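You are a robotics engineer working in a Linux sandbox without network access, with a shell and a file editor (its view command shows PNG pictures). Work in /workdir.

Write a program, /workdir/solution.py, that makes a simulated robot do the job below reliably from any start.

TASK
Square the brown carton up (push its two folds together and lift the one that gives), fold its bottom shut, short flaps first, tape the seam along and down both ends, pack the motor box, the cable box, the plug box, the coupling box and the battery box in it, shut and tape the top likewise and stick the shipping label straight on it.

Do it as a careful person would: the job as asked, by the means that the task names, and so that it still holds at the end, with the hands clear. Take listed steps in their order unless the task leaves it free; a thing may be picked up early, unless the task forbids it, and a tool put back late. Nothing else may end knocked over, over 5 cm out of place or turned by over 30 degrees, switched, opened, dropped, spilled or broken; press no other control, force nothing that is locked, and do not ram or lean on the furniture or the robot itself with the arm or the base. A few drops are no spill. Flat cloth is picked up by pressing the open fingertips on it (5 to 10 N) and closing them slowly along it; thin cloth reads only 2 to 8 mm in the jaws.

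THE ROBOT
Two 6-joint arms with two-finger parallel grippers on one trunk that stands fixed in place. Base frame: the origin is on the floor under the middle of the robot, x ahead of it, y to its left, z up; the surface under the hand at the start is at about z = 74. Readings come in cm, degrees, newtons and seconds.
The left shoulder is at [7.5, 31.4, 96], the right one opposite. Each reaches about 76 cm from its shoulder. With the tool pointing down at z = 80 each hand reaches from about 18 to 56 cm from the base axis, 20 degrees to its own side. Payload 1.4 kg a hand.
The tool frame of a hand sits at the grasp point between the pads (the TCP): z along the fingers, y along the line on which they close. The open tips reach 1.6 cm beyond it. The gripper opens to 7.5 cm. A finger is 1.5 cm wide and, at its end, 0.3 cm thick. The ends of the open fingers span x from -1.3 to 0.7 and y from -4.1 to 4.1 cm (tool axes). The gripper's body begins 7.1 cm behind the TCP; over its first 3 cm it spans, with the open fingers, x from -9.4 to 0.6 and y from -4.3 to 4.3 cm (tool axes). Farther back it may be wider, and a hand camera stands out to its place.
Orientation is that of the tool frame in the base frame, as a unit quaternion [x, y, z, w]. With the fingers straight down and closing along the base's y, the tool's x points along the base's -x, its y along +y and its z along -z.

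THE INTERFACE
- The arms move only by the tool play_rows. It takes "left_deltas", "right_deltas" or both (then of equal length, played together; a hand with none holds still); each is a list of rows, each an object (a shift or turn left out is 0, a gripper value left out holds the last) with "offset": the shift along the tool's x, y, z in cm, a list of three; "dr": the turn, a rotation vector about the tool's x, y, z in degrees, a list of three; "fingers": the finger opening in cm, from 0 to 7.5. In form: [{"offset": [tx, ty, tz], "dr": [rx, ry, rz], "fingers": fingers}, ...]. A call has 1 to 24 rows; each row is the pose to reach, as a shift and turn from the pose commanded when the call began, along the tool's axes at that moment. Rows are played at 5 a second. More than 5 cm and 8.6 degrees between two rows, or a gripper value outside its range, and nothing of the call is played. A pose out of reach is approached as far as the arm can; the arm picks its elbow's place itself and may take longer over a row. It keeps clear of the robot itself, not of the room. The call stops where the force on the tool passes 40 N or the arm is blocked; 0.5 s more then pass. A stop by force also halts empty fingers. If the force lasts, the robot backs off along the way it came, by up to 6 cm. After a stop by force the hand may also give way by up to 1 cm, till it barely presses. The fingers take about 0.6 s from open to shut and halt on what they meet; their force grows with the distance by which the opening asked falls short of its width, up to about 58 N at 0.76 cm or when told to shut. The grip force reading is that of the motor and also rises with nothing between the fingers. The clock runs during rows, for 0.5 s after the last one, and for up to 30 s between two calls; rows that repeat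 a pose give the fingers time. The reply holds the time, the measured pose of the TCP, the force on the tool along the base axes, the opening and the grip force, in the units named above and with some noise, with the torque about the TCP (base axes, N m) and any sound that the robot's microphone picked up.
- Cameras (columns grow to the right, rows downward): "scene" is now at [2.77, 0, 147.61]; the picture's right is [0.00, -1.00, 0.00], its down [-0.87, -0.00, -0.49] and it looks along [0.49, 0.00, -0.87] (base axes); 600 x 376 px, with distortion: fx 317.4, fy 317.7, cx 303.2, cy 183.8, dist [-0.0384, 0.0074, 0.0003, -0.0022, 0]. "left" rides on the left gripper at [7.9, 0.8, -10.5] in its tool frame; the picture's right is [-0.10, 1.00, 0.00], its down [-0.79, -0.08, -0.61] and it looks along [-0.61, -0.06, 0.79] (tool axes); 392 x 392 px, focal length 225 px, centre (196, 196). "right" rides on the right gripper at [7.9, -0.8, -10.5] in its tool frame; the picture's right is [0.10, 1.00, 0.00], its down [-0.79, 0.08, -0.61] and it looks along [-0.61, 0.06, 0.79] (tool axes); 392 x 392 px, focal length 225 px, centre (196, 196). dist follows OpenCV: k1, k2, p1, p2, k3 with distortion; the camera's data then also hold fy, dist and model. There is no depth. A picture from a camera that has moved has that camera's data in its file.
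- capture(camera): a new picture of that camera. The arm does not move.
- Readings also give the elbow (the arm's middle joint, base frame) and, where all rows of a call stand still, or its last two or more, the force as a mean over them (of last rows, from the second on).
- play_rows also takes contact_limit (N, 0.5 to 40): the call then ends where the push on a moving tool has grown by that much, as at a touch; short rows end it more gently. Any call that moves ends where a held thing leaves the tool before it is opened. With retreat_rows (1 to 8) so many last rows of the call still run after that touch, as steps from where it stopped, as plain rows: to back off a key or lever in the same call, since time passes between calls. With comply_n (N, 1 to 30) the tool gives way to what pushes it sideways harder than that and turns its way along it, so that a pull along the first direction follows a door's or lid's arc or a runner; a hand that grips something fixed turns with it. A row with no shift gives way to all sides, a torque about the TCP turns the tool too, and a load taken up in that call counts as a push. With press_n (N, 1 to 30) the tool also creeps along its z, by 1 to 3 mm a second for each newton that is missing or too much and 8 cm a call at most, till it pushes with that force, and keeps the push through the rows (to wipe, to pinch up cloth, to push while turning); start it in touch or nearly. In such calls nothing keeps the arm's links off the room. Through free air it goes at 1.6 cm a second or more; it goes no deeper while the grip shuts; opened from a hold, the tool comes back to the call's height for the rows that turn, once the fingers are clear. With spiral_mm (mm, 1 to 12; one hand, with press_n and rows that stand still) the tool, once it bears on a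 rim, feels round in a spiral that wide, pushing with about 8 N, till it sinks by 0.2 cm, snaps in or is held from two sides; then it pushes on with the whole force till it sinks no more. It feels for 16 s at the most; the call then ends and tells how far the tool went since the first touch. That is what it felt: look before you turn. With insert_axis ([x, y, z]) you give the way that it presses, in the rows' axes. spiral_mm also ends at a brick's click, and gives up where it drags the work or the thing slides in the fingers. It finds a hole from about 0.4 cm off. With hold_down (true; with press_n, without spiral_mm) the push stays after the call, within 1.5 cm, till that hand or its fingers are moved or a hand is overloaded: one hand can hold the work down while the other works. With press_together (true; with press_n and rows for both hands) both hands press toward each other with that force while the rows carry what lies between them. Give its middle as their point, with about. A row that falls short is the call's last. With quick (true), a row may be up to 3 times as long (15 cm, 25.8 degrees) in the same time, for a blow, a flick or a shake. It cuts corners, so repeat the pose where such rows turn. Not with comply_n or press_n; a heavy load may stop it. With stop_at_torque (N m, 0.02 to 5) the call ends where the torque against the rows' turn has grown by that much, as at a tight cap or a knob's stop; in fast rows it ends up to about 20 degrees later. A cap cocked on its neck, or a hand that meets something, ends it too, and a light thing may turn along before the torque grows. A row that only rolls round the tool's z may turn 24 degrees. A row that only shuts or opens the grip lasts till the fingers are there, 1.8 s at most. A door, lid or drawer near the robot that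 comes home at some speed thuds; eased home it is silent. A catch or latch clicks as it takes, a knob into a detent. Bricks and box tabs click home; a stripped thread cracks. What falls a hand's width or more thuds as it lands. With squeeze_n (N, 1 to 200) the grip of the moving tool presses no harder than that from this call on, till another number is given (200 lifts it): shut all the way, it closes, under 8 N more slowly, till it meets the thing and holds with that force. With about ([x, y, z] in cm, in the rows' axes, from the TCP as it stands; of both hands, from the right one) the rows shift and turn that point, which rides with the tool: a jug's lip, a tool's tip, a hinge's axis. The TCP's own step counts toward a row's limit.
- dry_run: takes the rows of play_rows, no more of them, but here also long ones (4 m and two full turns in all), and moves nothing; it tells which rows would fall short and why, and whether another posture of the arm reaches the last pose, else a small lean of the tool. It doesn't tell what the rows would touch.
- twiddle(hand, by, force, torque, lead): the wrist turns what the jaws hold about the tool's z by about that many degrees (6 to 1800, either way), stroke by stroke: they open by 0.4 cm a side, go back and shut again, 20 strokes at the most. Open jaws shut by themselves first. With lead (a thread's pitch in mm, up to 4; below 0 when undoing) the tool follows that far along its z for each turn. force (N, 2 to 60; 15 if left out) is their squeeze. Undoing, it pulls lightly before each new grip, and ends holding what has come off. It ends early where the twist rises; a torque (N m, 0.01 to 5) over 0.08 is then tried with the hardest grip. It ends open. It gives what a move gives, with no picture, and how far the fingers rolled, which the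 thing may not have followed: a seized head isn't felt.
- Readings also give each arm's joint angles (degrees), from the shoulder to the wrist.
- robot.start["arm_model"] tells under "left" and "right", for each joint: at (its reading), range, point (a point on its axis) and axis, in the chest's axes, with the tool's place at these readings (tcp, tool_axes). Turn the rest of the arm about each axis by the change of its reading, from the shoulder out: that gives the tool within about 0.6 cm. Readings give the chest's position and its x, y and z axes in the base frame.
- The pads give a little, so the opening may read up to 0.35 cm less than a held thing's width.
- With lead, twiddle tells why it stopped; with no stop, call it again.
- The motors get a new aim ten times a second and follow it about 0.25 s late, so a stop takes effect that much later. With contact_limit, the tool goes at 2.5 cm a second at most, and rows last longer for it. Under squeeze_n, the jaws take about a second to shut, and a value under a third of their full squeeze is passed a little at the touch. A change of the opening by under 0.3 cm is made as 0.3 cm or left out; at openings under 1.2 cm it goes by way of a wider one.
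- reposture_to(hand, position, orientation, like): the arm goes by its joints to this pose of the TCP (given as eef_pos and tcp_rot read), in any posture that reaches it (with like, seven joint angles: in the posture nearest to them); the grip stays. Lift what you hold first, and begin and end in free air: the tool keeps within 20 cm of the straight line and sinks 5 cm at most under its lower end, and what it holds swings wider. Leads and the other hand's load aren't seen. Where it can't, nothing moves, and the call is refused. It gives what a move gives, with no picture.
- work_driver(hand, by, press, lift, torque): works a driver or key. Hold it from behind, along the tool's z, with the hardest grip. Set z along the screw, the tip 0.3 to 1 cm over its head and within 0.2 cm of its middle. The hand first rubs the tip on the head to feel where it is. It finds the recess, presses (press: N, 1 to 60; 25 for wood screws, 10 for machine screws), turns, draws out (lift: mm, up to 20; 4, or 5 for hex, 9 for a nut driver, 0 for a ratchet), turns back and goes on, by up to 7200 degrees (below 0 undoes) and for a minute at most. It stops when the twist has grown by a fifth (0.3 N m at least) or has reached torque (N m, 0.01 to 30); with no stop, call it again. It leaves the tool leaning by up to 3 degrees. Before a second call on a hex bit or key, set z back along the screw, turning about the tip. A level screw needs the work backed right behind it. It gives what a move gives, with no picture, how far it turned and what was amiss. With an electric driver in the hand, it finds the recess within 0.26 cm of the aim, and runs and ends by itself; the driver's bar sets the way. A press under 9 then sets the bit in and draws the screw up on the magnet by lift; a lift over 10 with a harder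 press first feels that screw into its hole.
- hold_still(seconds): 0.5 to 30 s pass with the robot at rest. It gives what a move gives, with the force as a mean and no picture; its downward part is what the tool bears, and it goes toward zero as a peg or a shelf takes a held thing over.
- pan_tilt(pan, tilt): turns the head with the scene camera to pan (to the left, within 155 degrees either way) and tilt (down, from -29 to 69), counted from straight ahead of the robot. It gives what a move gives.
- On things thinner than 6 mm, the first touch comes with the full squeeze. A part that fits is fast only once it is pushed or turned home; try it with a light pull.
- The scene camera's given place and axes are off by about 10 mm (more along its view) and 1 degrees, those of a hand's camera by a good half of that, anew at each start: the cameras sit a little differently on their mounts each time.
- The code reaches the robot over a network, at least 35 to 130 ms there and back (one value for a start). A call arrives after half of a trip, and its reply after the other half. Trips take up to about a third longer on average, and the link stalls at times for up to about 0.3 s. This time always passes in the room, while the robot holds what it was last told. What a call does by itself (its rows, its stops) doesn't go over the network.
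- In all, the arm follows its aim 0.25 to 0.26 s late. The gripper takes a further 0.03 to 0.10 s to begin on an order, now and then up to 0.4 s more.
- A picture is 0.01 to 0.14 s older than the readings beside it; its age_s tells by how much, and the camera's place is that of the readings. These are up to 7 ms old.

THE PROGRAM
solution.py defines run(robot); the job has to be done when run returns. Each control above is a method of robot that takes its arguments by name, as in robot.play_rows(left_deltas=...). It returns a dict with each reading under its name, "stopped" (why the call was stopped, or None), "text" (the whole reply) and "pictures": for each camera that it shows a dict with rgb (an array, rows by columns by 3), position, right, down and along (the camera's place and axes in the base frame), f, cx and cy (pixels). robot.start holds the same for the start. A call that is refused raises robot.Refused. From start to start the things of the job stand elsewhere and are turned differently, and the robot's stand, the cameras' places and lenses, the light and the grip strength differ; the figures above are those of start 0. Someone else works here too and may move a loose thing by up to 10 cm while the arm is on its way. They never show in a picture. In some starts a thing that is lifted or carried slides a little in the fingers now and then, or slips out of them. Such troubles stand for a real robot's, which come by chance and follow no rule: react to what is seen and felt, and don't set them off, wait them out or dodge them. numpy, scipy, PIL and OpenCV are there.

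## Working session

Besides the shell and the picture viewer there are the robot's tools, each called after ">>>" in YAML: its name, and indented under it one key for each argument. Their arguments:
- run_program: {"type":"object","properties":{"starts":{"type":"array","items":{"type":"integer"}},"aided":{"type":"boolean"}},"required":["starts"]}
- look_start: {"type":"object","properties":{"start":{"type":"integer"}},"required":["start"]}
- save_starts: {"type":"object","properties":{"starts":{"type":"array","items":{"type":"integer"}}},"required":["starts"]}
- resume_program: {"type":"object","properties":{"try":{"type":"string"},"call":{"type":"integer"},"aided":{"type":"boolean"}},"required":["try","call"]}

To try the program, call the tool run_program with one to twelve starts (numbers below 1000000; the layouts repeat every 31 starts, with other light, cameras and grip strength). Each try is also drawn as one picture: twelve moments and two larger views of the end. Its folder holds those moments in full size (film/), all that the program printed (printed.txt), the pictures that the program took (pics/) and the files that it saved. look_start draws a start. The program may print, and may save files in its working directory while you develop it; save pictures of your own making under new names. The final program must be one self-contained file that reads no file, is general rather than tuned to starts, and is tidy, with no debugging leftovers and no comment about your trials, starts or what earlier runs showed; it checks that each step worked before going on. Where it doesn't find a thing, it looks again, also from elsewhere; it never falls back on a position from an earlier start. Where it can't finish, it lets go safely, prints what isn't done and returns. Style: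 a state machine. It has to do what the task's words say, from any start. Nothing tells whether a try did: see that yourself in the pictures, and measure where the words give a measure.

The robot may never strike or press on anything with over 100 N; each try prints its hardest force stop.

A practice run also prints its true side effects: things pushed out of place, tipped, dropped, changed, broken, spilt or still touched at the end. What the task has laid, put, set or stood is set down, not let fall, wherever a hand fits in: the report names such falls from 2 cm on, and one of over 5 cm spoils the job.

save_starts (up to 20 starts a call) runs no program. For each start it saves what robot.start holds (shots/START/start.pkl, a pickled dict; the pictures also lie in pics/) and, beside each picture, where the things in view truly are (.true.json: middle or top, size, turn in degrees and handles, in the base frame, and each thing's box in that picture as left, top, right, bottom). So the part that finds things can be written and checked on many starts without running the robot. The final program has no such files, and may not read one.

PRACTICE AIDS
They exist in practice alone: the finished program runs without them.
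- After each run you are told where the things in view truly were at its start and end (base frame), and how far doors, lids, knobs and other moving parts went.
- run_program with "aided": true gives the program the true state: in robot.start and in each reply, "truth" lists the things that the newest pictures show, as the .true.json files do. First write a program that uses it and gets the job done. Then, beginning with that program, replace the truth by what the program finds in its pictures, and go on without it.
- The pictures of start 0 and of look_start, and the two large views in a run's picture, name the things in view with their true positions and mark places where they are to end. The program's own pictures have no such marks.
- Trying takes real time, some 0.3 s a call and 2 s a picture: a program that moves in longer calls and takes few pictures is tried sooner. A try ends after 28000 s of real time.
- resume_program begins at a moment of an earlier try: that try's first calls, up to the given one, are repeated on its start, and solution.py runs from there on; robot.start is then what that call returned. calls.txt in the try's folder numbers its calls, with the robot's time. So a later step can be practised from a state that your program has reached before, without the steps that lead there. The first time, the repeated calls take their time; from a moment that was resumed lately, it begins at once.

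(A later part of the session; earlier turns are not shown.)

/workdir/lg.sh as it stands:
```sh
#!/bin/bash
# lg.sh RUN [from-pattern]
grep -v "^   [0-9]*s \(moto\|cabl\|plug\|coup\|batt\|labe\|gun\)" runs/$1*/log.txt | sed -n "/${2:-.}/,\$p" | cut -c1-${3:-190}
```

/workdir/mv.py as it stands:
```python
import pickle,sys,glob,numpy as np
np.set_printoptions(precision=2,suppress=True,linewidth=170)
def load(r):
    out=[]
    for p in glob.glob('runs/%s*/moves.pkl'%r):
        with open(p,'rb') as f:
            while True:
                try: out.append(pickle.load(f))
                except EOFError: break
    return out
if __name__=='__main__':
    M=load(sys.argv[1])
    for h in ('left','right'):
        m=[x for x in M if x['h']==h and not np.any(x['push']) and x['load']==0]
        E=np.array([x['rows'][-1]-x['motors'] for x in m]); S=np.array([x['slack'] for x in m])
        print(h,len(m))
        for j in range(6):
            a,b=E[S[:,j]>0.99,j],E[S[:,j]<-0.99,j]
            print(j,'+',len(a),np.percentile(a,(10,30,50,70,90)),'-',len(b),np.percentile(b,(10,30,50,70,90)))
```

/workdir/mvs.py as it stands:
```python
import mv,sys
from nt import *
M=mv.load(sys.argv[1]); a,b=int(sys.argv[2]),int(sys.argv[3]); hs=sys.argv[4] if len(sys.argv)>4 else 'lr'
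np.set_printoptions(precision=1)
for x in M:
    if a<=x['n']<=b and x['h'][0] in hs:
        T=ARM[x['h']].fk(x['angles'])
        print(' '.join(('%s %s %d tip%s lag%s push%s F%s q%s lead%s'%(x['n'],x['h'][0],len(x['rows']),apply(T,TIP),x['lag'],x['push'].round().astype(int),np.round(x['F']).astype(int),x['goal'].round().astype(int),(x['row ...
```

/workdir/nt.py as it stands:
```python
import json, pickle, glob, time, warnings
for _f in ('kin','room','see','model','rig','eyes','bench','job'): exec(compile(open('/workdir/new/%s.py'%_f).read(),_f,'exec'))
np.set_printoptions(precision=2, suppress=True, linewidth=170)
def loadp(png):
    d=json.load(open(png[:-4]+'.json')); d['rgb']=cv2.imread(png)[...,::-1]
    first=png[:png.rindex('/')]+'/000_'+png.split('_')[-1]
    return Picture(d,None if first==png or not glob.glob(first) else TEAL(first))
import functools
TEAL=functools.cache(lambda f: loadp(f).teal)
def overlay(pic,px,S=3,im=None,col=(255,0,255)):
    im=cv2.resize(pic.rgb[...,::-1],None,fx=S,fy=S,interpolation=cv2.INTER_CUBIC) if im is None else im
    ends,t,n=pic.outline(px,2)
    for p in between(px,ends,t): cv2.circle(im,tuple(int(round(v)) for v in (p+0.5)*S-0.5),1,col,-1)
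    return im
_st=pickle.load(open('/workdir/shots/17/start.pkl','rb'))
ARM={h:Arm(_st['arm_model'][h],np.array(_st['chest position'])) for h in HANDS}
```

>>> run_program:
  starts: [41,42,43,44,45,46]
  aided: true

```text
start 41: the program ran to its end; ended at 767 s after 430 calls; force stops 0; side effects: none; picture: runs/130_start41/film.png
truly, at the start (base frame, cm): brown carton middle [43.5, 1.1, 74.2], turned -99.0 degrees; motor box middle [25.6, 27.8, 76.1], turned 68.0 degrees; brown carton inside top [39.1, 1.8, 82.8], turned -99.0 degrees; cable box middle [36.1, 22.6, 75.8], turned 99.0 degrees; plug box middle [57.3, 27.0, 75.6], turned -152.0 degrees; coupling box middle [44.8, 23.0, 76.0], turned -169.0 degrees; battery box middle [58.3, 17.6, 75.3], turned -46.0 degrees; shipping label middle [67.0, -37.1, 81.5], turned -120.0 degrees; brown carton back bottom flap middle [31.7, -14.2, 75.2], turned to 0.0 degrees (shut 90.0, open 0.0); brown carton front bottom flap middle [34.3, 2.6, 74.2], turned to 0.0 degrees (shut 90.0, open 0.0); brown carton left bottom flap middle [35.2, 6.0, 74.9], turned to 0.0 degrees (shut 90.0, open 0.0); brown carton back wall middle [41.0, -15.7, 75.2], turned to 178.0 degrees (shut 90.0, open 0.0); brown carton left wall middle [44.1, 4.6, 74.9], turned to 2.0 degrees (shut 90.0, open 0.0); brown carton back top flap middle [50.2, -17.1, 75.2], turned to 0.0 degrees (shut 90.0, open 0.0); brown carton front top flap middle [52.8, -0.3, 74.2], turned to 0.0 degrees (shut 90.0, open 0.0); brown carton left top flap middle [53.0, 3.2, 74.9], turned to 0.0 degrees (shut 90.0, open 0.0)
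truly, at the end (base frame, cm): brown carton middle [40.7, -9.9, 87.6], turned -35.0 degrees; motor box middle [25.6, 27.8, 76.1], turned 68.0 degrees; brown carton inside top [45.7, -2.8, 92.1], turned -35.0 degrees; cable box middle [40.4, 36.5, 75.8], turned -169.0 degrees; plug box middle [57.3, 27.0, 75.6], turned -152.0 degrees; coupling box middle [57.7, 39.9, 76.0], turned -80.0 degrees; battery box middle [55.4, 50.5, 75.3], turned -71.0 degrees; shipping label middle [67.0, -37.1, 81.5], turned -120.0 degrees; red tape gun middle [39.9, -49.1, 76.9], turned 35.0 degrees
truly, parts that move: brown carton back bottom flap turns from 90 (shut) to 0 (open) degrees: 0 at the start, 0 to 90.4 on the way, 90.3 at the end; brown carton front bottom flap turns from 90 (shut) to 0 (open) degrees: 0 at the start, 0 to 90.4 on the way, 90.4 at the end; brown carton left bottom flap turns from 90 (shut) to 0 (open) degrees: 0 at the start, 0 to 159.2 on the way, 93.6 at the end; brown carton back wall turns from 90 (shut) to 0 (open) degrees: 178 at the start, 45 to 178 on the way, 89.6 at the end; brown carton left wall turns from 90 (shut) to 0 (open) degrees: 2 at the start, 2 to 135 on the way, 90.4 at the end; brown carton back top flap turns from 90 (shut) to 0 (open) degrees: 0 at the start, -0.6 to 1.7 on the way, -0.1 at the end; brown carton front top flap turns from 90 (shut) to 0 (open) degrees: 0 at the start, -0.5 to 2.2 on the way, 1.6 at the end; brown carton left top flap turns from 90 (shut) to 0 (open) degrees: 0 at the start, 0 to 0 on the way, 0 at the end
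1/1 calibrate; 57/101 survey; 61/105 stage_gun; 82/133 clear; 101/162 clear; 126/198 clear; 151/234 clear; 154/239 slide; 165/257 clear; 168/262 slide; 179/279 clear; 182/284 slide; 193/302 clear; 196/307 slide; 207/325 clear; 210/330 square; 225/365 turn_over; 246/407 bottom_short; 275/463 bottom_long; 318/553 tape_bottom; Could not tape the bottom: the left hand cannot reach [53.  5. 97.].
366/650 tape_bottom; Could not tape the bottom: the left hand cannot reach [53.  5. 97.].
430/767 tape_bottom;

start 42: the program ran to its end; ended at 1445 s after 790 calls; force stops 0; side effects: none; picture: runs/130_start42/film.png
truly, at the start (base frame, cm): brown carton middle [49.0, 3.5, 74.2], turned -90.0 degrees; motor box middle [43.1, 30.8, 76.1], turned 78.0 degrees; brown carton inside top [44.5, 3.5, 82.8], turned -90.0 degrees; cable box middle [73.9, 13.3, 75.8], turned -131.0 degrees; plug box middle [59.4, 20.9, 75.6], turned -10.0 degrees; coupling box middle [56.0, 30.2, 76.0], turned -1.0 degrees; battery box middle [65.2, 37.6, 75.3], turned -89.0 degrees; shipping label middle [74.5, -38.0, 81.5], turned -90.0 degrees; brown carton back bottom flap middle [39.6, -13.5, 75.2], turned to 0.0 degrees (shut 90.0, open 0.0); brown carton front bottom flap middle [39.6, 3.5, 74.2], turned to 0.0 degrees (shut 90.0, open 0.0); brown carton left bottom flap middle [40.0, 7.0, 74.9], turned to 0.0 degrees (shut 90.0, open 0.0); brown carton back wall middle [49.0, -13.5, 75.2], turned to 178.0 degrees (shut 90.0, open 0.0); brown carton left wall middle [49.0, 7.0, 74.9], turned to 2.0 degrees (shut 90.0, open 0.0); brown carton back top flap middle [58.4, -13.5, 75.2], turned to 0.0 degrees (shut 90.0, open 0.0); brown carton front top flap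 middle [58.4, 3.5, 74.2], turned to 0.0 degrees (shut 90.0, open 0.0); brown carton left top flap middle [58.0, 7.0, 74.9], turned to 0.0 degrees (shut 90.0, open 0.0)
truly, at the end (base frame, cm): brown carton middle [52.2, -5.3, 79.2], turned -159.0 degrees; shipping label middle [50.3, -0.7, 84.5], turned -70.0 degrees; red tape gun middle [50.5, -40.6, 76.9], turned 11.0 degrees
truly, parts that move: brown carton back bottom flap turns from 90 (shut) to 0 (open) degrees: 0 at the start, -1.7 to 90.4 on the way, 90 at the end; brown carton front bottom flap turns from 90 (shut) to 0 (open) degrees: 0 at the start, -1.6 to 90.4 on the way, 90 at the end; brown carton left bottom flap turns from 90 (shut) to 0 (open) degrees: 0 at the start, 0 to 158.4 on the way, 89.7 at the end; brown carton back wall turns from 90 (shut) to 0 (open) degrees: 178 at the start, 45 to 178 on the way, 89.4 at the end; brown carton left wall turns from 90 (shut) to 0 (open) degrees: 2 at the start, 2 to 135 on the way, 90.6 at the end; brown carton back top flap turns from 90 (shut) to 0 (open) degrees: 0 at the start, 0 to 90.3 on the way, 90.1 at the end; brown carton front top flap turns from 90 (shut) to 0 (open) degrees: 0 at the start, -0.3 to 90.3 on the way, 90.1 at the end; brown carton left top flap turns from 90 (shut) to 0 (open) degrees: 0 at the start, -1.4 to 121.4 on the way, 89.9 at the end
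1/1 calibrate; 57/111 survey; 61/115 stage_gun; 84/147 clear; 106/177 clear; 132/215 clear; 154/246 clear; 167/270 clear;    !! call 182 stopped: stopped in row 7 (left hand): the held thing left the tool; the commanded pose is now the measured one
Could not make room for the carton: a move was cut short (stopped in row 7 (left hand): the held thing left the tool; the commanded pose is now the measured one).
192/310 clear; 212/341 clear; 215/345 slide; 227/365 clear; 230/371 square; 248/410 turn_over; 269/453 bottom_short; 298/509 bottom_long; 341/600 tape_bottom;    !! call 381 short {'right': (array([ 87.,  10.,   0., 111., -17., 131., -33.]), array([ 21.4,  16.8, 106. ]))}
Could not tape the bottom: a move was cut short (right hand out of reach, approached as far as the arm can: row 11 (row 11: the arm would meet the other arm; short by 0.5 cm and 2.0 degrees)).
   !! call 383 short {'left': (array([ 20.,  41.,   0.,  70.,  47.,  29., -69.]), array([48.4,  0.7, 94.4]))}
408/731 tape_bottom; 425/762 turn_upright; 447/816 pack; 476/858 pack; 508/907 pack; 531/946 pack; 564/999 pack; 589/1041 top_short; 602/1072 top_long; 632/1130 tape_top; 709/1288 label; 757/1383 rub_label; 773/1420 return_gun; The carton is packed, taped and labelled.

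start 43: the program ran to its end; ended at 357 s after 222 calls; force stops 0; side effects: none; picture: runs/130_start43/film.png
truly, at the start (base frame, cm): motor box middle [29.8, 21.2, 76.1], turned 109.0 degrees; brown carton inside top [42.9, 1.4, 82.8], turned -119.0 degrees; cable box middle [51.8, 40.9, 75.8], turned -149.0 degrees; plug box middle [59.8, 19.5, 75.6], turned 107.0 degrees; coupling box middle [27.5, 34.6, 76.0], turned -130.0 degrees; battery box middle [46.9, 20.3, 75.3], turned -175.0 degrees; shipping label middle [70.2, -45.3, 81.5], turned -110.0 degrees; brown carton back bottom flap middle [30.3, -11.0, 75.2], turned to 0.0 degrees (shut 90.0, open 0.0); brown carton back wall middle [38.5, -15.6, 75.2], turned to 178.0 degrees (shut 90.0, open 0.0); brown carton front bottom flap middle [38.6, 3.8, 74.2], turned to 0.0 degrees (shut 90.0, open 0.0); brown carton left bottom flap middle [40.6, 6.7, 74.9], turned to 0.0 degrees (shut 90.0, open 0.0); brown carton left wall middle [48.5, 2.3, 74.9], turned to 2.0 degrees (shut 90.0, open 0.0); brown carton back top flap middle [46.7, -20.1, 75.2], turned to 0.0 degrees (shut 90.0, open 0.0); brown carton front top flap middle [55.0, -5.3, 74.2], turned to 0.0 degrees (shut 90.0, open 0.0); brown carton left top flap middle [56.3, -2.0, 74.9], turned to 0.0 degrees (shut 90.0, open 0.0); red tape gun middle [40.5, -40.0, 76.9], turned 8.0 degrees
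truly, at the end (base frame, cm): brown carton middle [42.3, 3.8, 74.2], turned -88.0 degrees; motor box middle [38.9, 47.1, 76.1], turned -152.0 degrees; cable box middle [51.8, 40.9, 75.8], turned -149.0 degrees; plug box middle [57.6, 28.1, 75.6], turned 178.0 degrees; coupling box middle [27.5, 34.6, 76.0], turned -130.0 degrees; battery box middle [38.7, 35.7, 75.3], turned 129.0 degrees; shipping label middle [70.2, -45.3, 81.5], turned -110.0 degrees; red tape gun middle [43.5, -51.7, 76.9], turned 34.0 degrees; brown carton left bottom flap middle [32.9, 15.2, 82.9], turned to 0.0 degrees (shut 90.0, open 0.0); brown carton left wall middle [41.9, 15.5, 82.9], turned to 86.9 degrees (shut 90.0, open 0.0); brown carton right bottom flap middle [33.6, -9.1, 82.8], turned to -0.0 degrees (shut 90.0, open 0.0)
truly, parts that move: brown carton back bottom flap turns from 90 (shut) to 0 (open) degrees: 0 at the start, 0 to 0.1 on the way, 0.1 at the end; brown carton back wall turns from 90 (shut) to 0 (open) degrees: 178 at the start, 45 to 178 on the way, 93.1 at the end; brown carton front bottom flap turns from 90 (shut) to 0 (open) degrees: 0 at the start, 0 to 0.3 on the way, 0.3 at the end; brown carton left bottom flap turns from 90 (shut) to 0 (open) degrees: 0 at the start, 0 to 0 on the way, 0 at the end; brown carton left wall turns from 90 (shut) to 0 (open) degrees: 2 at the start, 2 to 135 on the way, 86.9 at the end; brown carton back top flap turns from 90 (shut) to 0 (open) degrees: 0 at the start, 0 to 0.1 on the way, 0.1 at the end; brown carton front top flap turns from 90 (shut) to 0 (open) degrees: 0 at the start, 0 to 0.1 on the way, 0 at the end; brown carton left top flap turns from 90 (shut) to 0 (open) degrees: 0 at the start, 0 to 0 on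 the way, 0 at the end
1/1 calibrate; 57/96 survey; 64/106 stage_gun; 88/141 clear; 107/169 clear; 127/196 clear; 149/229 clear; 152/234 slide; 164/254 clear; 167/259 square; 184/296 turn_over; Could not stand the carton bottom up: the carton is no longer where it was.
193/310 turn_over; Could not stand the carton bottom up: the carton is no longer where it was.
202/325 turn_over; Could not stand the carton bottom up: the carton is no longer where it was.
212/341 turn_over; Could not stand the carton bottom up: the carton is no longer where it was.
222/357 turn_over;

start 44: the program ran to its end; ended at 1255 s after 695 calls; force stops 0; side effects: none; picture: runs/130_start44/film.png
truly, at the start (base frame, cm): brown carton middle [39.0, 13.5, 74.2], turned -90.0 degrees; motor box middle [27.1, 41.7, 76.1], turned 21.0 degrees; brown carton inside top [34.5, 13.5, 82.8], turned -90.0 degrees; cable box middle [45.8, 52.0, 75.8], turned -6.0 degrees; plug box middle [46.2, 39.2, 75.6], turned 86.0 degrees; coupling box middle [56.3, 46.4, 76.0], turned 130.0 degrees; battery box middle [60.3, 4.9, 75.3], turned -59.0 degrees; brown carton back bottom flap middle [29.6, -3.5, 75.2], turned to 0.0 degrees (shut 90.0, open 0.0); brown carton back wall middle [39.0, -3.5, 75.2], turned to 178.0 degrees (shut 90.0, open 0.0); brown carton front bottom flap middle [29.6, 13.5, 74.2], turned to 0.0 degrees (shut 90.0, open 0.0); brown carton left bottom flap middle [30.0, 17.0, 74.9], turned to 0.0 degrees (shut 90.0, open 0.0); brown carton back top flap middle [48.4, -3.5, 75.2], turned to 0.0 degrees (shut 90.0, open 0.0); brown carton left wall middle [39.0, 17.0, 74.9], turned to 2.0 degrees (shut 90.0, open 0.0); brown carton front top flap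 middle [48.4, 13.5, 74.2], turned to 0.0 degrees (shut 90.0, open 0.0); brown carton left top flap middle [48.0, 17.0, 74.9], turned to 0.0 degrees (shut 90.0, open 0.0); red tape gun middle [40.4, -30.6, 76.9], turned 10.0 degrees
truly, at the end (base frame, cm): brown carton middle [51.1, -4.8, 79.2], turned -160.0 degrees; shipping label middle [49.1, -0.7, 84.5], turned -72.0 degrees; red tape gun middle [40.5, -30.6, 76.9], turned 11.0 degrees
truly, parts that move: brown carton back bottom flap turns from 90 (shut) to 0 (open) degrees: 0 at the start, -1.6 to 90.5 on the way, 90 at the end; brown carton back wall turns from 90 (shut) to 0 (open) degrees: 178 at the start, 45 to 178 on the way, 92.1 at the end; brown carton front bottom flap turns from 90 (shut) to 0 (open) degrees: 0 at the start, -1.5 to 90.3 on the way, 90 at the end; brown carton left bottom flap turns from 90 (shut) to 0 (open) degrees: 0 at the start, 0 to 155 on the way, 89.7 at the end; brown carton back top flap turns from 90 (shut) to 0 (open) degrees: 0 at the start, 0 to 90.3 on the way, 89.9 at the end; brown carton left wall turns from 90 (shut) to 0 (open) degrees: 2 at the start, 2 to 135 on the way, 87.9 at the end; brown carton front top flap turns from 90 (shut) to 0 (open) degrees: 0 at the start, -5.6 to 90.3 on the way, 90.1 at the end; brown carton left top flap turns from 90 (shut) to 0 (open) degrees: 0 at the start, 0 to 122.9 on the way, 89.9 at the end
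1/1 calibrate; 58/105 survey; 62/109 stage_gun; 86/141 clear;    !! call 94 stopped: stopped in row 6 (left hand): the held thing left the tool; the commanded pose is now the measured one
Could not make room for the carton: a move was cut short (stopped in row 6 (left hand): the held thing left the tool; the commanded pose is now the measured one).
104/168 clear; 126/197 clear; 129/202 slide; 141/222 clear; 144/227 square; 160/262 turn_over; 179/302 bottom_short; 205/353 bottom_long; 250/442 tape_bottom; 310/564 turn_upright; 332/617 pack; 358/654 pack; 390/702 pack; 416/743 pack; 444/787 pack; 472/829 top_short; 486/860 top_long; 513/914 tape_top; 596/1073 label; 661/1194 rub_label; 675/1228 return_gun; The carton is packed, taped and labelled.

start 45: the program ran to its end; ended at 768 s after 421 calls; force stops 0; side effects: none; picture: runs/130_start45/film.png
truly, at the start (base frame, cm): brown carton middle [44.0, 8.5, 74.2], turned -90.0 degrees; motor box middle [33.0, 41.0, 76.1], turned 28.0 degrees; brown carton inside top [39.5, 8.5, 82.8], turned -90.0 degrees; cable box middle [51.2, 40.8, 75.8], turned 23.0 degrees; plug box middle [66.5, 15.9, 75.6], turned -107.0 degrees; coupling box middle [63.8, 25.2, 76.0], turned 169.0 degrees; battery box middle [40.3, 31.1, 75.3], turned 9.0 degrees; brown carton back bottom flap middle [34.6, -8.5, 75.2], turned to 0.0 degrees (shut 90.0, open 0.0); brown carton front bottom flap middle [34.6, 8.5, 74.2], turned to 0.0 degrees (shut 90.0, open 0.0); brown carton back wall middle [44.0, -8.5, 75.2], turned to 178.0 degrees (shut 90.0, open 0.0); brown carton left bottom flap middle [35.0, 12.0, 74.9], turned to 0.0 degrees (shut 90.0, open 0.0); brown carton left wall middle [44.0, 12.0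, 74.9], turned to 2.0 degrees (shut 90.0, open 0.0); brown carton back top flap middle [53.4, -8.5, 75.2], turned to 0.0 degrees (shut 90.0, open 0.0); brown carton left top flap middle [53.0, 12.0, 74.9], turned to 0.0 degrees (shut 90.0, open 0.0); brown carton front top flap middle [53.4, 8.5, 74.2], turned to 0.0 degrees (shut 90.0, open 0.0); red tape gun middle [45.4, -35.6, 76.9], turned 10.0 degrees
truly, at the end (base frame, cm): brown carton middle [37.5, -6.2, 79.2], turned 144.0 degrees; motor box middle [42.9, 6.6, 76.8], turned -44.0 degrees; brown carton inside top [42.6, 0.8, 74.8], turned 144.0 degrees; cable box middle [37.7, -0.5, 76.5], turned -34.0 degrees; plug box middle [60.3, 28.2, 75.6], turned -109.0 degrees; coupling box middle [44.8, 49.4, 76.0], turned -64.0 degrees; battery box middle [40.3, 31.1, 75.3], turned 9.0 degrees; shipping label middle [69.5, -33.0, 81.5], turned -90.0 degrees; red tape gun middle [40.7, -45.7, 76.9], turned 35.0 degrees; brown carton right top flap middle [32.8, 7.8, 88.2], turned to -0.3 degrees (shut 90.0, open 0.0)
truly, parts that move: brown carton back bottom flap turns from 90 (shut) to 0 (open) degrees: 0 at the start, 0 to 90.3 on the way, 90.1 at the end; brown carton front bottom flap turns from 90 (shut) to 0 (open) degrees: 0 at the start, 0 to 90.3 on the way, 90.1 at the end; brown carton back wall turns from 90 (shut) to 0 (open) degrees: 178 at the start, 45 to 178 on the way, 88.6 at the end; brown carton left bottom flap turns from 90 (shut) to 0 (open) degrees: 0 at the start, 0 to 155.1 on the way, 89.8 at the end; brown carton left wall turns from 90 (shut) to 0 (open) degrees: 2 at the start, 2 to 135 on the way, 91.4 at the end; brown carton back top flap turns from 90 (shut) to 0 (open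) degrees: 0 at the start, -0.6 to 2.1 on the way, 0.7 at the end; brown carton left top flap turns from 90 (shut) to 0 (open) degrees: 0 at the start, -0.8 to 0 on the way, -0.8 at the end; brown carton front top flap turns from 90 (shut) to 0 (open) degrees: 0 at the start, -0.1 to 2.5 on the way, 0.8 at the end
1/1 calibrate; 56/102 survey; 60/105 stage_gun; 87/141 clear; Could not make room for the carton: the fingers have missed the cable.
106/166 clear; 125/197 clear; Could not make room for the carton: the plug is no longer where it was.
135/217 clear; 144/232 clear; 147/238 slide; 156/255 clear; 159/260 square; 175/297 turn_over; 190/333 bottom_short; 199/356 bottom_long; 240/444 tape_bottom;    !! call 277 short {'right': (array([ 87.,  11.,   0., 108., -11., 133., -31.]), array([ 21.5,  16.7, 106.3]))}
Could not tape the bottom: a move was cut short (right hand out of reach, approached as far as the arm can: row 11 (row 11: the arm would meet the other arm; short by 0.4 cm and 1.0 degrees)).
   !! call 279 short {'left': (array([ 22.,  40.,   0.,  72.,  42.,  32., -66.]), array([49. ,  0.2, 94.2]))}
304/568 tape_bottom; 314/583 turn_upright; 338/640 pack; 360/674 pack; 380/704 pack; 408/747 pack; Could not pack the boxes: the plug is no longer where it was.
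421/768 pack;

start 46: the program ran to its end; ended at 557 s after 314 calls; force stops 0; side effects: none; picture: runs/130_start46/film.png
truly, at the start (base frame, cm): motor box middle [24.6, 34.9, 76.1], turned 162.0 degrees; brown carton inside top [34.1, -4.1, 82.8], turned -76.0 degrees; cable box middle [32.8, 19.5, 75.8], turned -93.0 degrees; plug box middle [45.9, 22.4, 75.6], turned 143.0 degrees; coupling box middle [46.0, 34.3, 76.0], turned -7.0 degrees; battery box middle [55.3, 23.6, 75.3], turned -63.0 degrees; shipping label middle [64.8, -32.1, 81.5], turned -87.0 degrees; brown carton front bottom flap middle [29.3, -5.3, 74.2], turned to 0.0 degrees (shut 90.0, open 0.0); brown carton left bottom flap middle [28.8, -1.8, 74.9], turned to 0.0 degrees (shut 90.0, open 0.0); brown carton back bottom flap middle [33.5, -21.8, 75.2], turned to 0.0 degrees (shut 90.0, open 0.0); brown carton left wall middle [37.5, 0.4, 74.9], turned to 2.0 degrees (shut 90.0, open 0.0); brown carton back wall middle [42.6, -19.4, 75.2], turned to 178.0 degrees (shut 90.0, open 0.0); brown carton left top flap middle [46.2, 2.7, 74.9], turned to 0.0 degrees (shut 90.0, open 0.0); brown carton front top flap middle [47.5, -0.7, 74.2], turned to 0.0 degrees (shut 90.0, open 0.0); brown carton back top flap middle [51.7, -17.1, 75.2], turned to 0.0 degrees (shut 90.0, open 0.0); red tape gun middle [35.7, -42.2, 76.9], turned 4.0 degrees
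truly, at the end (base frame, cm): brown carton middle [41.9, -10.4, 87.6], turned -32.0 degrees; motor box middle [24.6, 34.9, 76.1], turned 162.0 degrees; brown carton inside top [46.5, -3.0, 92.1], turned -32.0 degrees; cable box middle [39.0, 44.1, 75.8], turned -158.0 degrees; plug box middle [53.8, 44.3, 75.6], turned -165.0 degrees; coupling box middle [46.0, 34.3, 76.0], turned -7.0 degrees; battery box middle [55.8, 24.1, 75.3], turned -68.0 degrees; shipping label middle [64.8, -32.1, 81.5], turned -87.0 degrees; red tape gun middle [49.8, -52.2, 76.9], turned 35.0 degrees
truly, parts that move: brown carton front bottom flap turns from 90 (shut) to 0 (open) degrees: 0 at the start, -1.5 to 90.3 on the way, 90.3 at the end; brown carton left bottom flap turns from 90 (shut) to 0 (open) degrees: 0 at the start, 0 to 156 on the way, 91.7 at the end; brown carton back bottom flap turns from 90 (shut) to 0 (open) degrees: 0 at the start, -1.5 to 90.4 on the way, 90.3 at the end; brown carton left wall turns from 90 (shut) to 0 (open) degrees: 2 at the start, 2 to 135 on the way, 90.5 at the end; brown carton back wall turns from 90 (shut) to 0 (open) degrees: 178 at the start, 45 to 178 on the way, 89.5 at the end; brown carton left top flap turns from 90 (shut) to 0 (open) degrees: 0 at the start, 0 to 2.1 on the way, 1.2 at the end; brown carton front top flap turns from 90 (shut) to 0 (open) degrees: 0 at the start, 0 to 1.2 on the way, 1.2 at the end; brown carton back top flap turns from 90 (shut) to 0 (open) degrees: 0 at the start, 0 to 1.9 on the way, 0.6 at the end
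1/1 calibrate; 58/103 survey; 62/107 stage_gun; 81/133 clear; 100/157 clear; 118/182 clear; 121/187 slide; 133/205 clear; 136/210 square; Could not square the carton up: its corners stand at 76 degrees.
158/251 square; Could not square the carton up: its corners stand at 75 degrees.
179/285 square; Could not square the carton up: the carton is no longer where it was.
191/301 square; 202/327 turn_over; 220/366 bottom_short; 231/391 bottom_long; 257/448 tape_bottom; Could not tape the bottom: the tape does not hold the whole seam.
314/557 tape_bottom;
```

```bash
cd /workdir; cat /tmp/dry_all.txt
```

```text
0 870s cpu 17  | mot cab bat plu  /  / mot cab plu cou bat  
1 848s cpu 16  | bat cab  /  / mot cab plu plu cou bat  
2 871s cpu 17  | cab bat cou plu  / mot cab plu cou bat  
3 909s cpu 20  | mot bat hook-cab(4) hook-cou(14) cou  /  / mot cab cab plu cou bat  
4 894s cpu 19  | cou bat plu hook-cab(4) cab  /  / mot cab plu cou bat  
5 850s cpu 20  | plu cou bat  /  / mot cab plu cou bat  
6 882s cpu 25  | mot cou bat plu  /  / mot cab plu cou bat  
7 883s cpu 23  | bat hook-plu(14) hook-cou(6) cou  /  / mot cab plu plu cou bat  
8 847s cpu 21  | bat plu hook-cab(10)  /  / mot cab plu cou bat  
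9 898s cpu 20  | mot cou plu cab bat  /  / mot cab plu cou bat  
10 865s cpu 20  | cab cou bat  /  / mot cab plu cou bat  
11 893s cpu 25  | mot plu bat hook-cab(14) cab  /  / mot cab plu cou bat  
12 900s cpu 29  | mot bat plu  /  / mot cab cab plu cou cou bat  
13 810s cpu 26  | bat  /  / mot cab plu cou bat  
14 864s cpu 23  | cou hook-plu(12) plu  /  / mot cab cab plu cou bat  
15 879s cpu 25 tape_bottom(m5 c-4.3 a2.3) tape_top(m22 c-4.3 a2.5) | cab plu  /  / mot mot cab plu cou bat bat  
16 899s cpu 28  | mot cou plu hook-bat(10) bat  /  / mot cab plu cou bat  
17 851s cpu 25  | cou cab bat  /  / mot cab plu cou bat  
18 864s cpu 22  | mot plu hook-bat(6) bat  /  / mot cab plu cou bat  
19 818s cpu 21  | bat plu  /  / mot cab plu cou bat  
```

```bash
cd /workdir && ./lg.sh 130_start41 slide 130 | grep -v "^   [0-9]*s \(gun\|labe\|moto\|cabl\|plug\|coup\|batt\)" | head -60; python3 mvs.py 130_start41 160 165 | cut -c1-140
```

```text
[154 t=239] slide cpu13
[165 t=257] clear cpu14
   167s carton [42  3 -5  1] e[-0.5  0.  -0.3] 1 tilt1 th2  q0.98
[168 t=262] slide cpu14
[179 t=279] clear cpu14
   181s carton [42  4 -3  1] e[-0.6 -0.  -0.4] 1 tilt1 th2  q0.98
[182 t=284] slide cpu15
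[193 t=302] clear cpu15
   195s carton [42  5 -2  1]  q0.98
[196 t=307] slide cpu16
[207 t=325] clear cpu16
   209s carton [41  1  2  1] e[-0.4  0.  -0.4] 0 tilt1 th2  q0.99
[210 t=330] square cpu17
   211s carton [41  1  2  1] e[-0.4  0.  -0.4] 0 tilt1 th2  q0.99
   224s carton [41  5  3 85]  q0.63
[225 t=365] turn_over cpu18
   226s carton [41  5  3 85]  q0.64
   245s carton [ 42   0 -88 102   1   0   3   3] e[-0.4  0.3 -0.1] 0 tilt0 th77  q0.68
[246 t=407] bottom_short cpu20
   247s carton [ 42   0 -88 103   1   1 -13   2] e[-0.4  0.1 -0.1] 0 tilt0 th77  q0.74
   264s carton [ 42   0 -90  91   0   1   3   3] e[-0.4  0.2 -0. ] 0 tilt0 th89  q0.72
[275 t=463] bottom_long cpu22
   277s carton [ 43   0 -90  91   0  92   3  92] e[-0.3  0.1 -0. ] 1 tilt0 th89  q0.79
   293s carton [ 44  -2 -47  93   1  94   2  87]  q0.79
   298s carton [ 44  -2 -46  93   0  96   3  87] e[-0.4  0.2 -0.1] 1 tilt0 th89 lb94 rb90 q0.69
   308s carton [ 45  -2 -34  89   0  96   1  87]  q0.71
[318 t=553] tape_bottom cpu27
   320s carton [ 45  -3 -34  90  55  94  55  87]  q0.76
   321s carton [ 45  -2 -34  90  55  95  55  87]  q0.76
   324H gun(40 -49 35)e(-0.5 -0.4 0.0 1) q0.87
   336 held gun [-0.   0.1  0.2] [ 0.2 -4.  -0. ] q0.86
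Could not tape the bottom: the left hand cannot reach [53.  5. 97.].
[366 t=650] tape_bottom cpu30
   367s carton [ 45  -3 -34  91  90  91  90  90]  q0.71
   368 taped [56. 58. 60. 62. 62. 61. 65. 63. 64. 63. 64.]
   371 taped [2. 1. 3.]
   374 taped [-0. -2.  0.]
   378 taped [-0.  0. -1.]
   381s carton [ 45  -3 -34  91  90  92  90  90]  q0.71
   382s carton [ 45  -3 -34  91  90  93  90  90]  q0.71
   387H gun(40 -49 35)e(-0.4 -0.4 0.0 1) q0.89
   401 held gun [-0.   0.1  0.6] [0.  1.8 0.4] q0.86
Could not tape the bottom: the left hand cannot reach [53.  5. 97.].
[430 t=767] tape_bottom cpu34
160 l 3 tip[46.3 15.3 75.1] lag[-0. 0.3 -0. ] push[0 0 0] F[0 1 2] q[19 56 71 53 90 11] lead[0 1 1 -1 -1 0]
160 r 3 tip[38.9 -29.7 75.3] lag[-0.4 -0. -0.1] push[0 0 0] F[0 0 2] q[ 0 37 106 37 90 8] lead[0 1 0 -1 1 1]
161 l 2 tip[46.2 14.8 74.9] lag[-0.1 -0.2 -0.3] push[0 0 0] F[-3 1 1] q[19 56 71 53 90 11] lead[0 1 1 -1 -1 -1]
161 r 2 tip[39.9 -29.7 75.4] lag[0.6 -0. 0.1] push[0 0 0] F[-6 0 3] q[ 0 37 106 37 90 8] lead[0 1 -1 -1 1 1]
162 l 2 tip[46.5 15.4 75.1] lag[0.2 0.4 -0.1] push[0 0 0] F[9 -4 -2] q[19 56 71 53 90 11] lead[0 -2 1 -1 -1 0]
162 r 2 tip[38.7 -29.7 75.3] lag[-0.6 -0.1 -0.1] push[0 0 0] F[1 0 2] q[ 0 37 106 37 90 8] lead[0 1 0 1 1 1]
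163 l 2 tip[46.5 14.5 75.8] lag[0.2 -0.5 0.6] push[0 0 0] F[0 0 -3] q[19 56 71 53 90 11] lead[0 -2 0 0 -1 1]
163 r 2 tip[39.4 -29.7 75.3] lag[0.1 -0. -0.1] push[0 0 0] F[-4 0 1] q[ 0 37 106 37 90 8] lead[0 1 -1 -1 1 1]
164 l 22 tip[41.4 13.6 77.8] lag[-0.3 -0.4 -0.1] push[0 0 0] F[-1 -1 -3] q[22 44 87 49 90 24] lead[-1 -2 -1 1 1 -1]
164 r 22 tip[43.1 -31.2 78.3] lag[0.2 -0.1 0.1] push[0 0 0] F[0 2 -4] q[-1 40 93 47 90 -3] lead[0 -2 -1 1 1 -1]
```

```bash
cd /workdir && ./lg.sh 130_start43 square 130 | grep -v "^   [0-9]*s \(gun\|labe\|moto\|cabl\|plug\|coup\|batt\)" | head -20; ./lg.sh 130_start46 square 130 | grep -v "^   [0-9]*s \(gun\|labe\|moto\|cabl\|plug\|coup\|batt\)" | head -40; cat sight.py
```

```text
[167 t=259] square cpu20
   168s carton [42  0  1  1] e[-0.5  0.  -0.2] 0 tilt1 th2  q0.99
   183s carton [42  4  2 86] e[-0.6  0.   0. ] 0 tilt0 th87  q0.61
[184 t=296] turn_over cpu22
   185s carton [42  7  2 77] e[-0.7  1.5 -0.2] 0 tilt0 th87  q0.61
   187s carton [42  5  2 83] e[-0.6  0.4 -0. ] 0 tilt0 th87  q0.60
Could not stand the carton bottom up: the carton is no longer where it was.
[193 t=310] turn_over cpu23
   194s carton [42  7  2 77] e[-0.6  1.5 -0.2] 1 tilt0 th87  q0.61
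   196s carton [42  5  2 82] e[-0.6  0.6 -0. ] 0 tilt0 th87  q0.59
Could not stand the carton bottom up: the carton is no longer where it was.
[202 t=325] turn_over cpu24
   203s carton [42  7  2 77] e[-0.7  1.5 -0.2] 0 tilt0 th87  q0.61
   206s carton [42  4  2 85] e[-0.5  0.1  0. ] 0 tilt0 th87  q0.59
Could not stand the carton bottom up: the carton is no longer where it was.
[212 t=341] turn_over cpu26
   213s carton [42  7  2 77] e[-0.7  1.5 -0.2] 0 tilt0 th87  q0.61
   216s carton [42  4  2 85] e[-0.5  0.1  0. ] 0 tilt0 th87  q0.60
Could not stand the carton bottom up: the carton is no longer where it was.
[222 t=357] turn_over cpu27
[136 t=210] square cpu13
   137s carton [41  0  3  1] e[-0.7 -0.1 -0.2] 0 tilt0 th2  q0.99
   153s carton [41  6  3 76] e[-0.8  1.2 -0.2] 0 tilt0 th87  q0.61
Could not square the carton up: its corners stand at 76 degrees.
[158 t=251] square cpu15
   159s carton [41  4  3 85] e[-0.7 -0.1  0. ] 0 tilt0 th87  q0.60
   174s carton [41  9  3 75] e[-0.8  2.2 -0.3] 0 tilt0 th92  q0.58
Could not square the carton up: its corners stand at 75 degrees.
[179 t=285] square cpu18
   180s carton [41  9  3 75] e[-0.8  2.2 -0.3] 0 tilt0 th92  q0.58
   185s carton [41  6  3 82] e[-0.8  1.  -0.1] -0 tilt0 th92  q0.52
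Could not square the carton up: the carton is no longer where it was.
[191 t=301] square cpu19
   192s carton [41  9  3 75] e[-0.8  2.2 -0.3] 0 tilt0 th92  q0.58
   201s carton [41  7  3 95] e[-0.7 -0.8  0. ] -0 tilt0 th93  q0.62
[202 t=327] turn_over cpu21
   203s carton [41  7  3 96] e[-0.7 -0.8  0. ] -0 tilt0 th93  q0.61
   219s carton [ 42   0 -89  94   0   0   4   3] e[-0.5 -0.  -0. ] 0 tilt0 th86  q0.72
[220 t=366] bottom_short cpu23
   221s carton [ 42   0 -89  94   0   0   4   3] e[-0.5 -0.  -0. ] 0 tilt0 th86  q0.73
[231 t=391] bottom_long cpu24
   233s carton [ 42  -1 -88  93   1  92   2  92] e[-0.5 -0.3 -0. ] 1 tilt0 th88  q0.83
   247s carton [ 45  -2 -32  90  -3  94   1  92]  q0.69
[257 t=448] tape_bottom cpu27
   259s carton [ 45  -2 -32  91  55  94  58  92]  q0.73
   260s carton [ 45  -2 -32  91  55  94  59  92]  q0.71
   264H gun(49 -52 35)e(-0.4 -0.2 0.0 -0) q0.90
   278 held gun [-0.1 -0.   0.4] [ 0.1 -1.6 -0.1] q0.89
   309s carton [ 46  -3 -31  91  90  91  68  90]  q0.71
Could not tape the bottom: the tape does not hold the whole seam.
[314 t=557] tape_bottom cpu30
"""python3 sight.py RUN call[:name] ... -> view/a.png with the estimate overlaid"""
from nt import *
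import sys
def records(path):
    out=[]
    with open(path,'rb') as f:
        while True:
            try: out.append(pickle.load(f))
            except EOFError: return out
def get(run,n,name=None):
    d=glob.glob('/workdir/runs/%s*'%run)[0]
    R=[r for r in records(d+'/sights.pkl') if r[0]==n and name in (None,r[1])]
    calls=[l.split() for l in open(d+'/calls.txt')]
    caps=[int(c[0]) for c in calls if len(c)>3 and c[3]=='capture']
    fs=sorted(f for f in glob.glob(d+'/pics/*.png') if not f.split('/')[-1].startswith('000'))
    pic=loadp(fs[caps.index(n)-len(caps)]); 
    if R: pic.T=R[-1][3]
    return pic,R
def shapes(r,name):
    _,_,ok,T,stance,carton,place=r[:7]
    if name=='carton': return lying_blocks(carton) if stance=='lying' else standing_blocks(carton,stance)
    if name not in place: return []
    P=place[name]
    return red_parts(P) if name=='gun' else [block(P,LABEL)] if name=='label' else [block(P,BOXES[name][0])]
PAL={'table':(120,120,0),'grey':(200,200,200),'brown':(60,100,150),'tape':(90,180,230),'orange':(0,120,255),'yellow':(0,255,255),'green':(0,200,0),'blue':(255,0,0),'red':(0,0,255),'dark':(40,40,40)}
def classes(pic):
    im=np.zeros(pic.rgb.shape,np.uint8)
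    for k,c in PAL.items(): im[pic.colour[k]]=c
    return im
if __name__=='__main__':
    ims=[]
    for a in sys.argv[2:]:
        if a[0]=='-': continue
        n,_,name=a.partition(':'); pic,R=get(sys.argv[1],int(n),name or None)
        S=2; im=cv2.resize(pic.rgb[...,::-1],None,fx=S,fy=S,interpolation=cv2.INTER_CUBIC)
        for r in R:
            b=shapes(r,r[1])
            if b: overlay(pic,pic.project(corners(b)),S,im,(255,0,255) if r[2] else (0,0,255))
        out=[im]+([cv2.resize(classes(pic),None,fx=S,fy=S,interpolation=0)] if '-c' in sys.argv else [])
        for im in out: ims.append(cv2.resize(im[:,224:976] if im.shape[1]>800 else im,(600,600),interpolation=cv2.INTER_AREA))
    k=2 if len(ims) in (2,4) else min(3,len(ims))
    while len(ims)%k: ims.append(ims[0]*0)
    cv2.imwrite('view/a.png',np.vstack([np.hstack(ims[i:i+k]) for i in range(0,len(ims),k)]))
```

```bash
cd /workdir && python3 sight.py 130_start43 185 187 -c; cat new/see.py
```

```text
CORNERS = np.array([(x, y, z) for x in (-1, 1) for y in (-1, 1) for z in (-1, 1)], float)
COLOURS = {  # log red/green and log blue/green, less those of the table
    "table": [(0, 0)], "grey": [(0.34, 0)], "brown": [(0.52, -0.3)], "tape": [(0.7, -0.62)],
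    "orange": [(0.9, -0.75), (0.9, -1.1)], "yellow": [(0.42, -0.8), (0.5, -1.3)],
    "green": [(-0.2, -0.32), (0.02, -0.24)], "blue": [(-0.2, 0.5), (0.05, 0.33)], "red": [(1.15, -0.08)]}


def corners(blocks):
    """The eight corners of each block."""
    T = np.array([T for T, _ in blocks])
    return np.einsum("bij,bkj->bki", T[:, :3, :3], CORNERS * np.array([half for _, half in blocks])[:, None]) + T[:, None, :3, 3]


def sample(image, px):
    px = np.asarray(px, np.float32)
    return cv2.remap(image, px.reshape(len(px), -1, 2), None, cv2.INTER_LINEAR).reshape(px.shape[:-1] + image.shape[2:])


def between(px, ends, t):
    """Points part of the way between pairs of projected corners."""
    px = px.reshape(-1, 2)
    return px[ends[:, 0]] * (1 - t[:, None]) + px[ends[:, 1]] * t[:, None]


def commonest_teal(tints):
    """The least red of the colours that are common among these."""
    counts, reds, blues = np.histogram2d(*tints.T, bins=60, range=((-0.9, 0.3), (-0.6, 0.6)))
    counts = cv2.GaussianBlur(counts, (0, 0), 1)
    i, j = np.argwhere((counts == cv2.dilate(counts, np.ones((7, 7)))) & (counts > 0.12 * counts.max()))[0]
    return vec(reds[i], blues[j]) + 0.01


class Picture:
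    """A picture without its lens's distortion, its pixels sorted by colour, and the camera's pose T."""

    def __init__(self, pic, teal=None):
        """teal is the table's colour as this camera shows it; if it is not given, the table must fill much of the picture."""
        u, _, vt = np.linalg.svd(np.column_stack([pic["right"], pic["down"], pic["along"]]))
        self.T, self.hand = pose(pic["position"], u @ vt), None
        self.f = vec(pic["f"], pic.get("fy", pic["f"]))
        self.c = vec(pic["cx"], pic["cy"]) - 0.5
        K = np.array([[self.f[0], 0, self.c[0]], [0, self.f[1], self.c[1]], [0, 0, 1]])
        self.rgb = cv2.undistort(np.ascontiguousarray(pic["rgb"]), K, np.array(pic.get("dist", np.zeros(5)), float))
        smooth = cv2.GaussianBlur(self.rgb.astype(np.float32), (0, 0), 0.6) + 4
        tint = np.log(smooth[..., ::2] / smooth[..., 1:2])
        table = (np.abs(tint - (commonest_teal(tint[smooth[..., 1] > 50]) if teal is None else teal[:2])).max(-1) < 0.08) & (smooth[..., 1] > 50)
        self.teal = np.median(np.dstack([tint, smooth[..., 1]])[table], 0) if teal is None or table.mean() > 0.05 else teal
        self.tint, self.light = tint - self.teal[:2], smooth[..., 1] / self.teal[2]
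        self.look = np.dstack([self.tint, 0.15 * np.minimum(self.light, 1.8)])
        unlike = np.array([np.min([((self.tint - np.float32(t)) ** 2).sum(-1) for t in tints], 0) for tints in COLOURS.values()])
        for d, nearest in zip(unlike, unlike == unlike.min(0)):  # a thin fringe of mixed colour goes to what lies beside it
            d += 10 - 10 * cv2.dilate(cv2.erode(nearest.astype(np.uint8), np.ones((3, 3))), np.ones((7, 7)))
        lit = smooth.max(-1) > 0.17 * self.teal[2]
        self.colour = {name: nearest & lit for name, nearest in zip(COLOURS, unlike == unlike.min(0))}
        self.colour["white"] = self.colour["grey"] & (self.light > 0.85)
        self.colour["dark"] = self.colour["grey"] & (self.light < 0.7) | ~lit
        self.colour["paper"] = self.colour["white"] & (self.light > 0.7 * cv2.dilate(self.light, np.ones((41, 41))))
        self.masks = {}

    def mask(self, colours):
        """The pixels of any of these colours; with "not" before them, all others."""
        if colours not in self.masks:
            names = colours.split()
            self.masks[colours] = (np.any([self.colour[name] for name in names if name != "not"], 0) != ("not" in names)).astype(np.float32)
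        return self.masks[colours]

    def patches(self, colours, least=12):
        """The pixels of each patch of these colours, the largest first."""
        mask = cv2.morphologyEx(self.mask(colours).astype(np.uint8), cv2.MORPH_OPEN, np.ones((2, 2), np.uint8), anchor=(0, 0))
        _, labels, stats, _ = cv2.connectedComponentsWithStats(cv2.morphologyEx(mask, cv2.MORPH_CLOSE, np.ones((3, 3), np.uint8)))
        return [np.argwhere(labels == i)[:, ::-1] for i in 1 + np.argsort(-stats[1:, 4])[:16] if stats[i, 4] >= least]

    def project(self, p, T=None):
        """Pixels of points; NaN for those that are not before the camera."""
        q = apply(inv(self.T if T is None else T), p)
        return q[..., :2] / np.where(q[..., 2:] > 1, q[..., 2:], np.nan) * self.f + self.c

    def on_level(self, px, z):
        xy = (np.asarray(px, float) - self.c) / self.f
        d = np.concatenate([xy, np.ones(xy.shape[:-1] + (1,))], -1) @ self.T[:3, :3].T
        return self.T[:3, 3] + d * ((z - self.T[2, 3]) / d[..., 2:])

    def outline(self, px, spacing=2.5):
        """Points on the outline of projected blocks: the two corners that each lies between, how far along, and its normal."""
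        ends, lines = [], []
        for b in np.flatnonzero(np.isfinite(px).all((1, 2))):
            hull = 8 * b + cv2.convexHull(px[b].astype(np.float32), returnPoints=False).ravel()
            ends.append(np.column_stack([hull, np.roll(hull, -1)]))
        if not ends:
            return np.zeros((0, 2), int), np.zeros(0), np.zeros((0, 2))
        starts = np.cumsum([0] + [len(e) for e in ends[:-1]])
        ends, px = np.vstack(ends), px.reshape(-1, 2)
        a, d = px[ends[:, 0]], px[ends[:, 1]] - px[ends[:, 0]]
        length = np.linalg.norm(d, axis=1)
        normal = d[:, ::-1] * (1, -1) / (length[:, None] + 1e-9)
        count = np.minimum(length / spacing + 0.4, 200).astype(int)
        i = np.repeat(np.arange(len(ends)), count)
        t = (np.arange(len(i)) - (np.cumsum(count) - count)[i] + 0.5) / count[i]
        at = a[i] + d[i] * t[:, None]
        outside = np.maximum.reduceat((at + 0.3 * normal[i]) @ normal.T - (a * normal).sum(1), starts, 1).min(1) > 0
        keep = outside & (at > 3).all(1) & (at < vec(*self.rgb.shape[1::-1]) - 4).all(1)
        return ends[i[keep]], t[keep], normal[i[keep]]

    def edges(self, px, colours, ground, reach):
        """Look across the outline, up to reach pixels either way, for where the colours give way to those of the ground.

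        Gives the outline's points for which such an edge is seen, and how far along its normal each edge lies."""
        ends, t, normal = self.outline(px)
        if not len(t):
            return ends, t, normal, t
        at = between(px, ends, t)
        steps = np.arange(-reach - 3, reach + 3.1, 0.5)
        line = at[:, None] + normal[:, None] * steps[:, None]
        own, other = (sample(self.mask(c), line) for c in (colours, ground))
        total = np.cumsum(own - other, 1)
        best = 6 + np.argmax((total - 0.002 * np.abs(steps))[:, 6:-6], 1)
        rows, near = np.arange(len(t))[:, None], best[:, None] + np.arange(-5, 7)
        seen = (own[rows, near[:, :5]].mean(1) > 0.6) & (other[rows, near[:, -3:]].mean(1) > 0.5)
        tint = sample(self.look, line[rows, near])
        inner, outer = tint[:, :2].mean(1, keepdims=True), tint[:, -2:].mean(1, keepdims=True)
        share = ((tint - outer) * (inner - outer)).sum(-1) / (((inner - outer) ** 2).sum(-1) + 1e-6)
        shift = steps[near[:, 0]] - 0.25 + 0.5 * share.clip(0, 1).sum(1)
        return ends[seen], t[seen], normal[seen], ((at * normal).sum(1) + shift)[seen]


def misfit(px, edges):
    """By how many pixels the projected blocks' outline misses each edge."""
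    ends, t, normal, level = edges
    return np.nan_to_num((between(px, ends, t) * normal).sum(1) - level)


def fit(draw, sights, guess, spread, reaches, noise=1):
    """The values for which outlines lie best on the edges seen, and the misfits in each sight.

    draw(values) gives projected blocks for each sight, which is a picture, the thing's colours and the ground's.
    The values keep to the guess within about their spread where the pictures, good to noise pixels, don't tell."""
    guess, spread = vec(*guess), vec(*spread)
    x = guess
    for reach in reaches:
        edges = [pic.edges(px, colours, ground, reach) for px, (pic, colours, ground) in zip(draw(x), sights)]

        def errors(x):
            return np.concatenate([misfit(px, e) for px, e in zip(draw(x), edges)])
        r = errors(x)
        J = np.column_stack([(errors(x + d) - r) * 1e3 for d in np.diag(spread) * 1e-3])
        step = np.zeros(len(x))
        for scale in (0.5, 0.3, 0.2):
            w = 1 / (1 + ((r + J @ step) / max(scale * reach, 0.5)) ** 2) / max(noise, reach / 3) ** 2
            step = -np.linalg.solve(J.T * w @ J + np.eye(len(x)), J.T * w @ r + (x - guess) / spread)
        x = x + step * spread
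    return x, [misfit(px, e) for px, e in zip(draw(x), edges)]


def agreement(sight, px):
    """The share of the blocks' outline, as far as nothing hides it, along which the picture shows an edge."""
    pic, colours, ground = sight
    ends, t, normal = pic.outline(px)
    if len(t) < 8:
        return 0.0
    beside = between(px, ends, t) + 2 * normal
    open_to_view = (sample(pic.mask(colours) + pic.mask(ground), beside) > 0.5).sum()
    size = np.ptp(between(px, ends, t), axis=0).max()
    misses = misfit(px, pic.edges(px, colours, ground, 3)) / min(0.9 + size / 120, 2.5)
    return np.exp(-misses ** 2).sum() / max(open_to_view, 0.5 * len(t))


def match(sight, shape, guesses, spread, reaches):
    """How well shape(values) fits the picture at best, from any of the guesses, and those values."""
    def draw(values):
        return [sight[0].project(corners(shape(values)))]
    best = (0.0, None)
    for guess in guesses:
        values = fit(draw, [sight], guess, spread, reaches)[0]
        best = max(best, (agreement(sight, draw(values)[0]), values), key=first)
    return best
```

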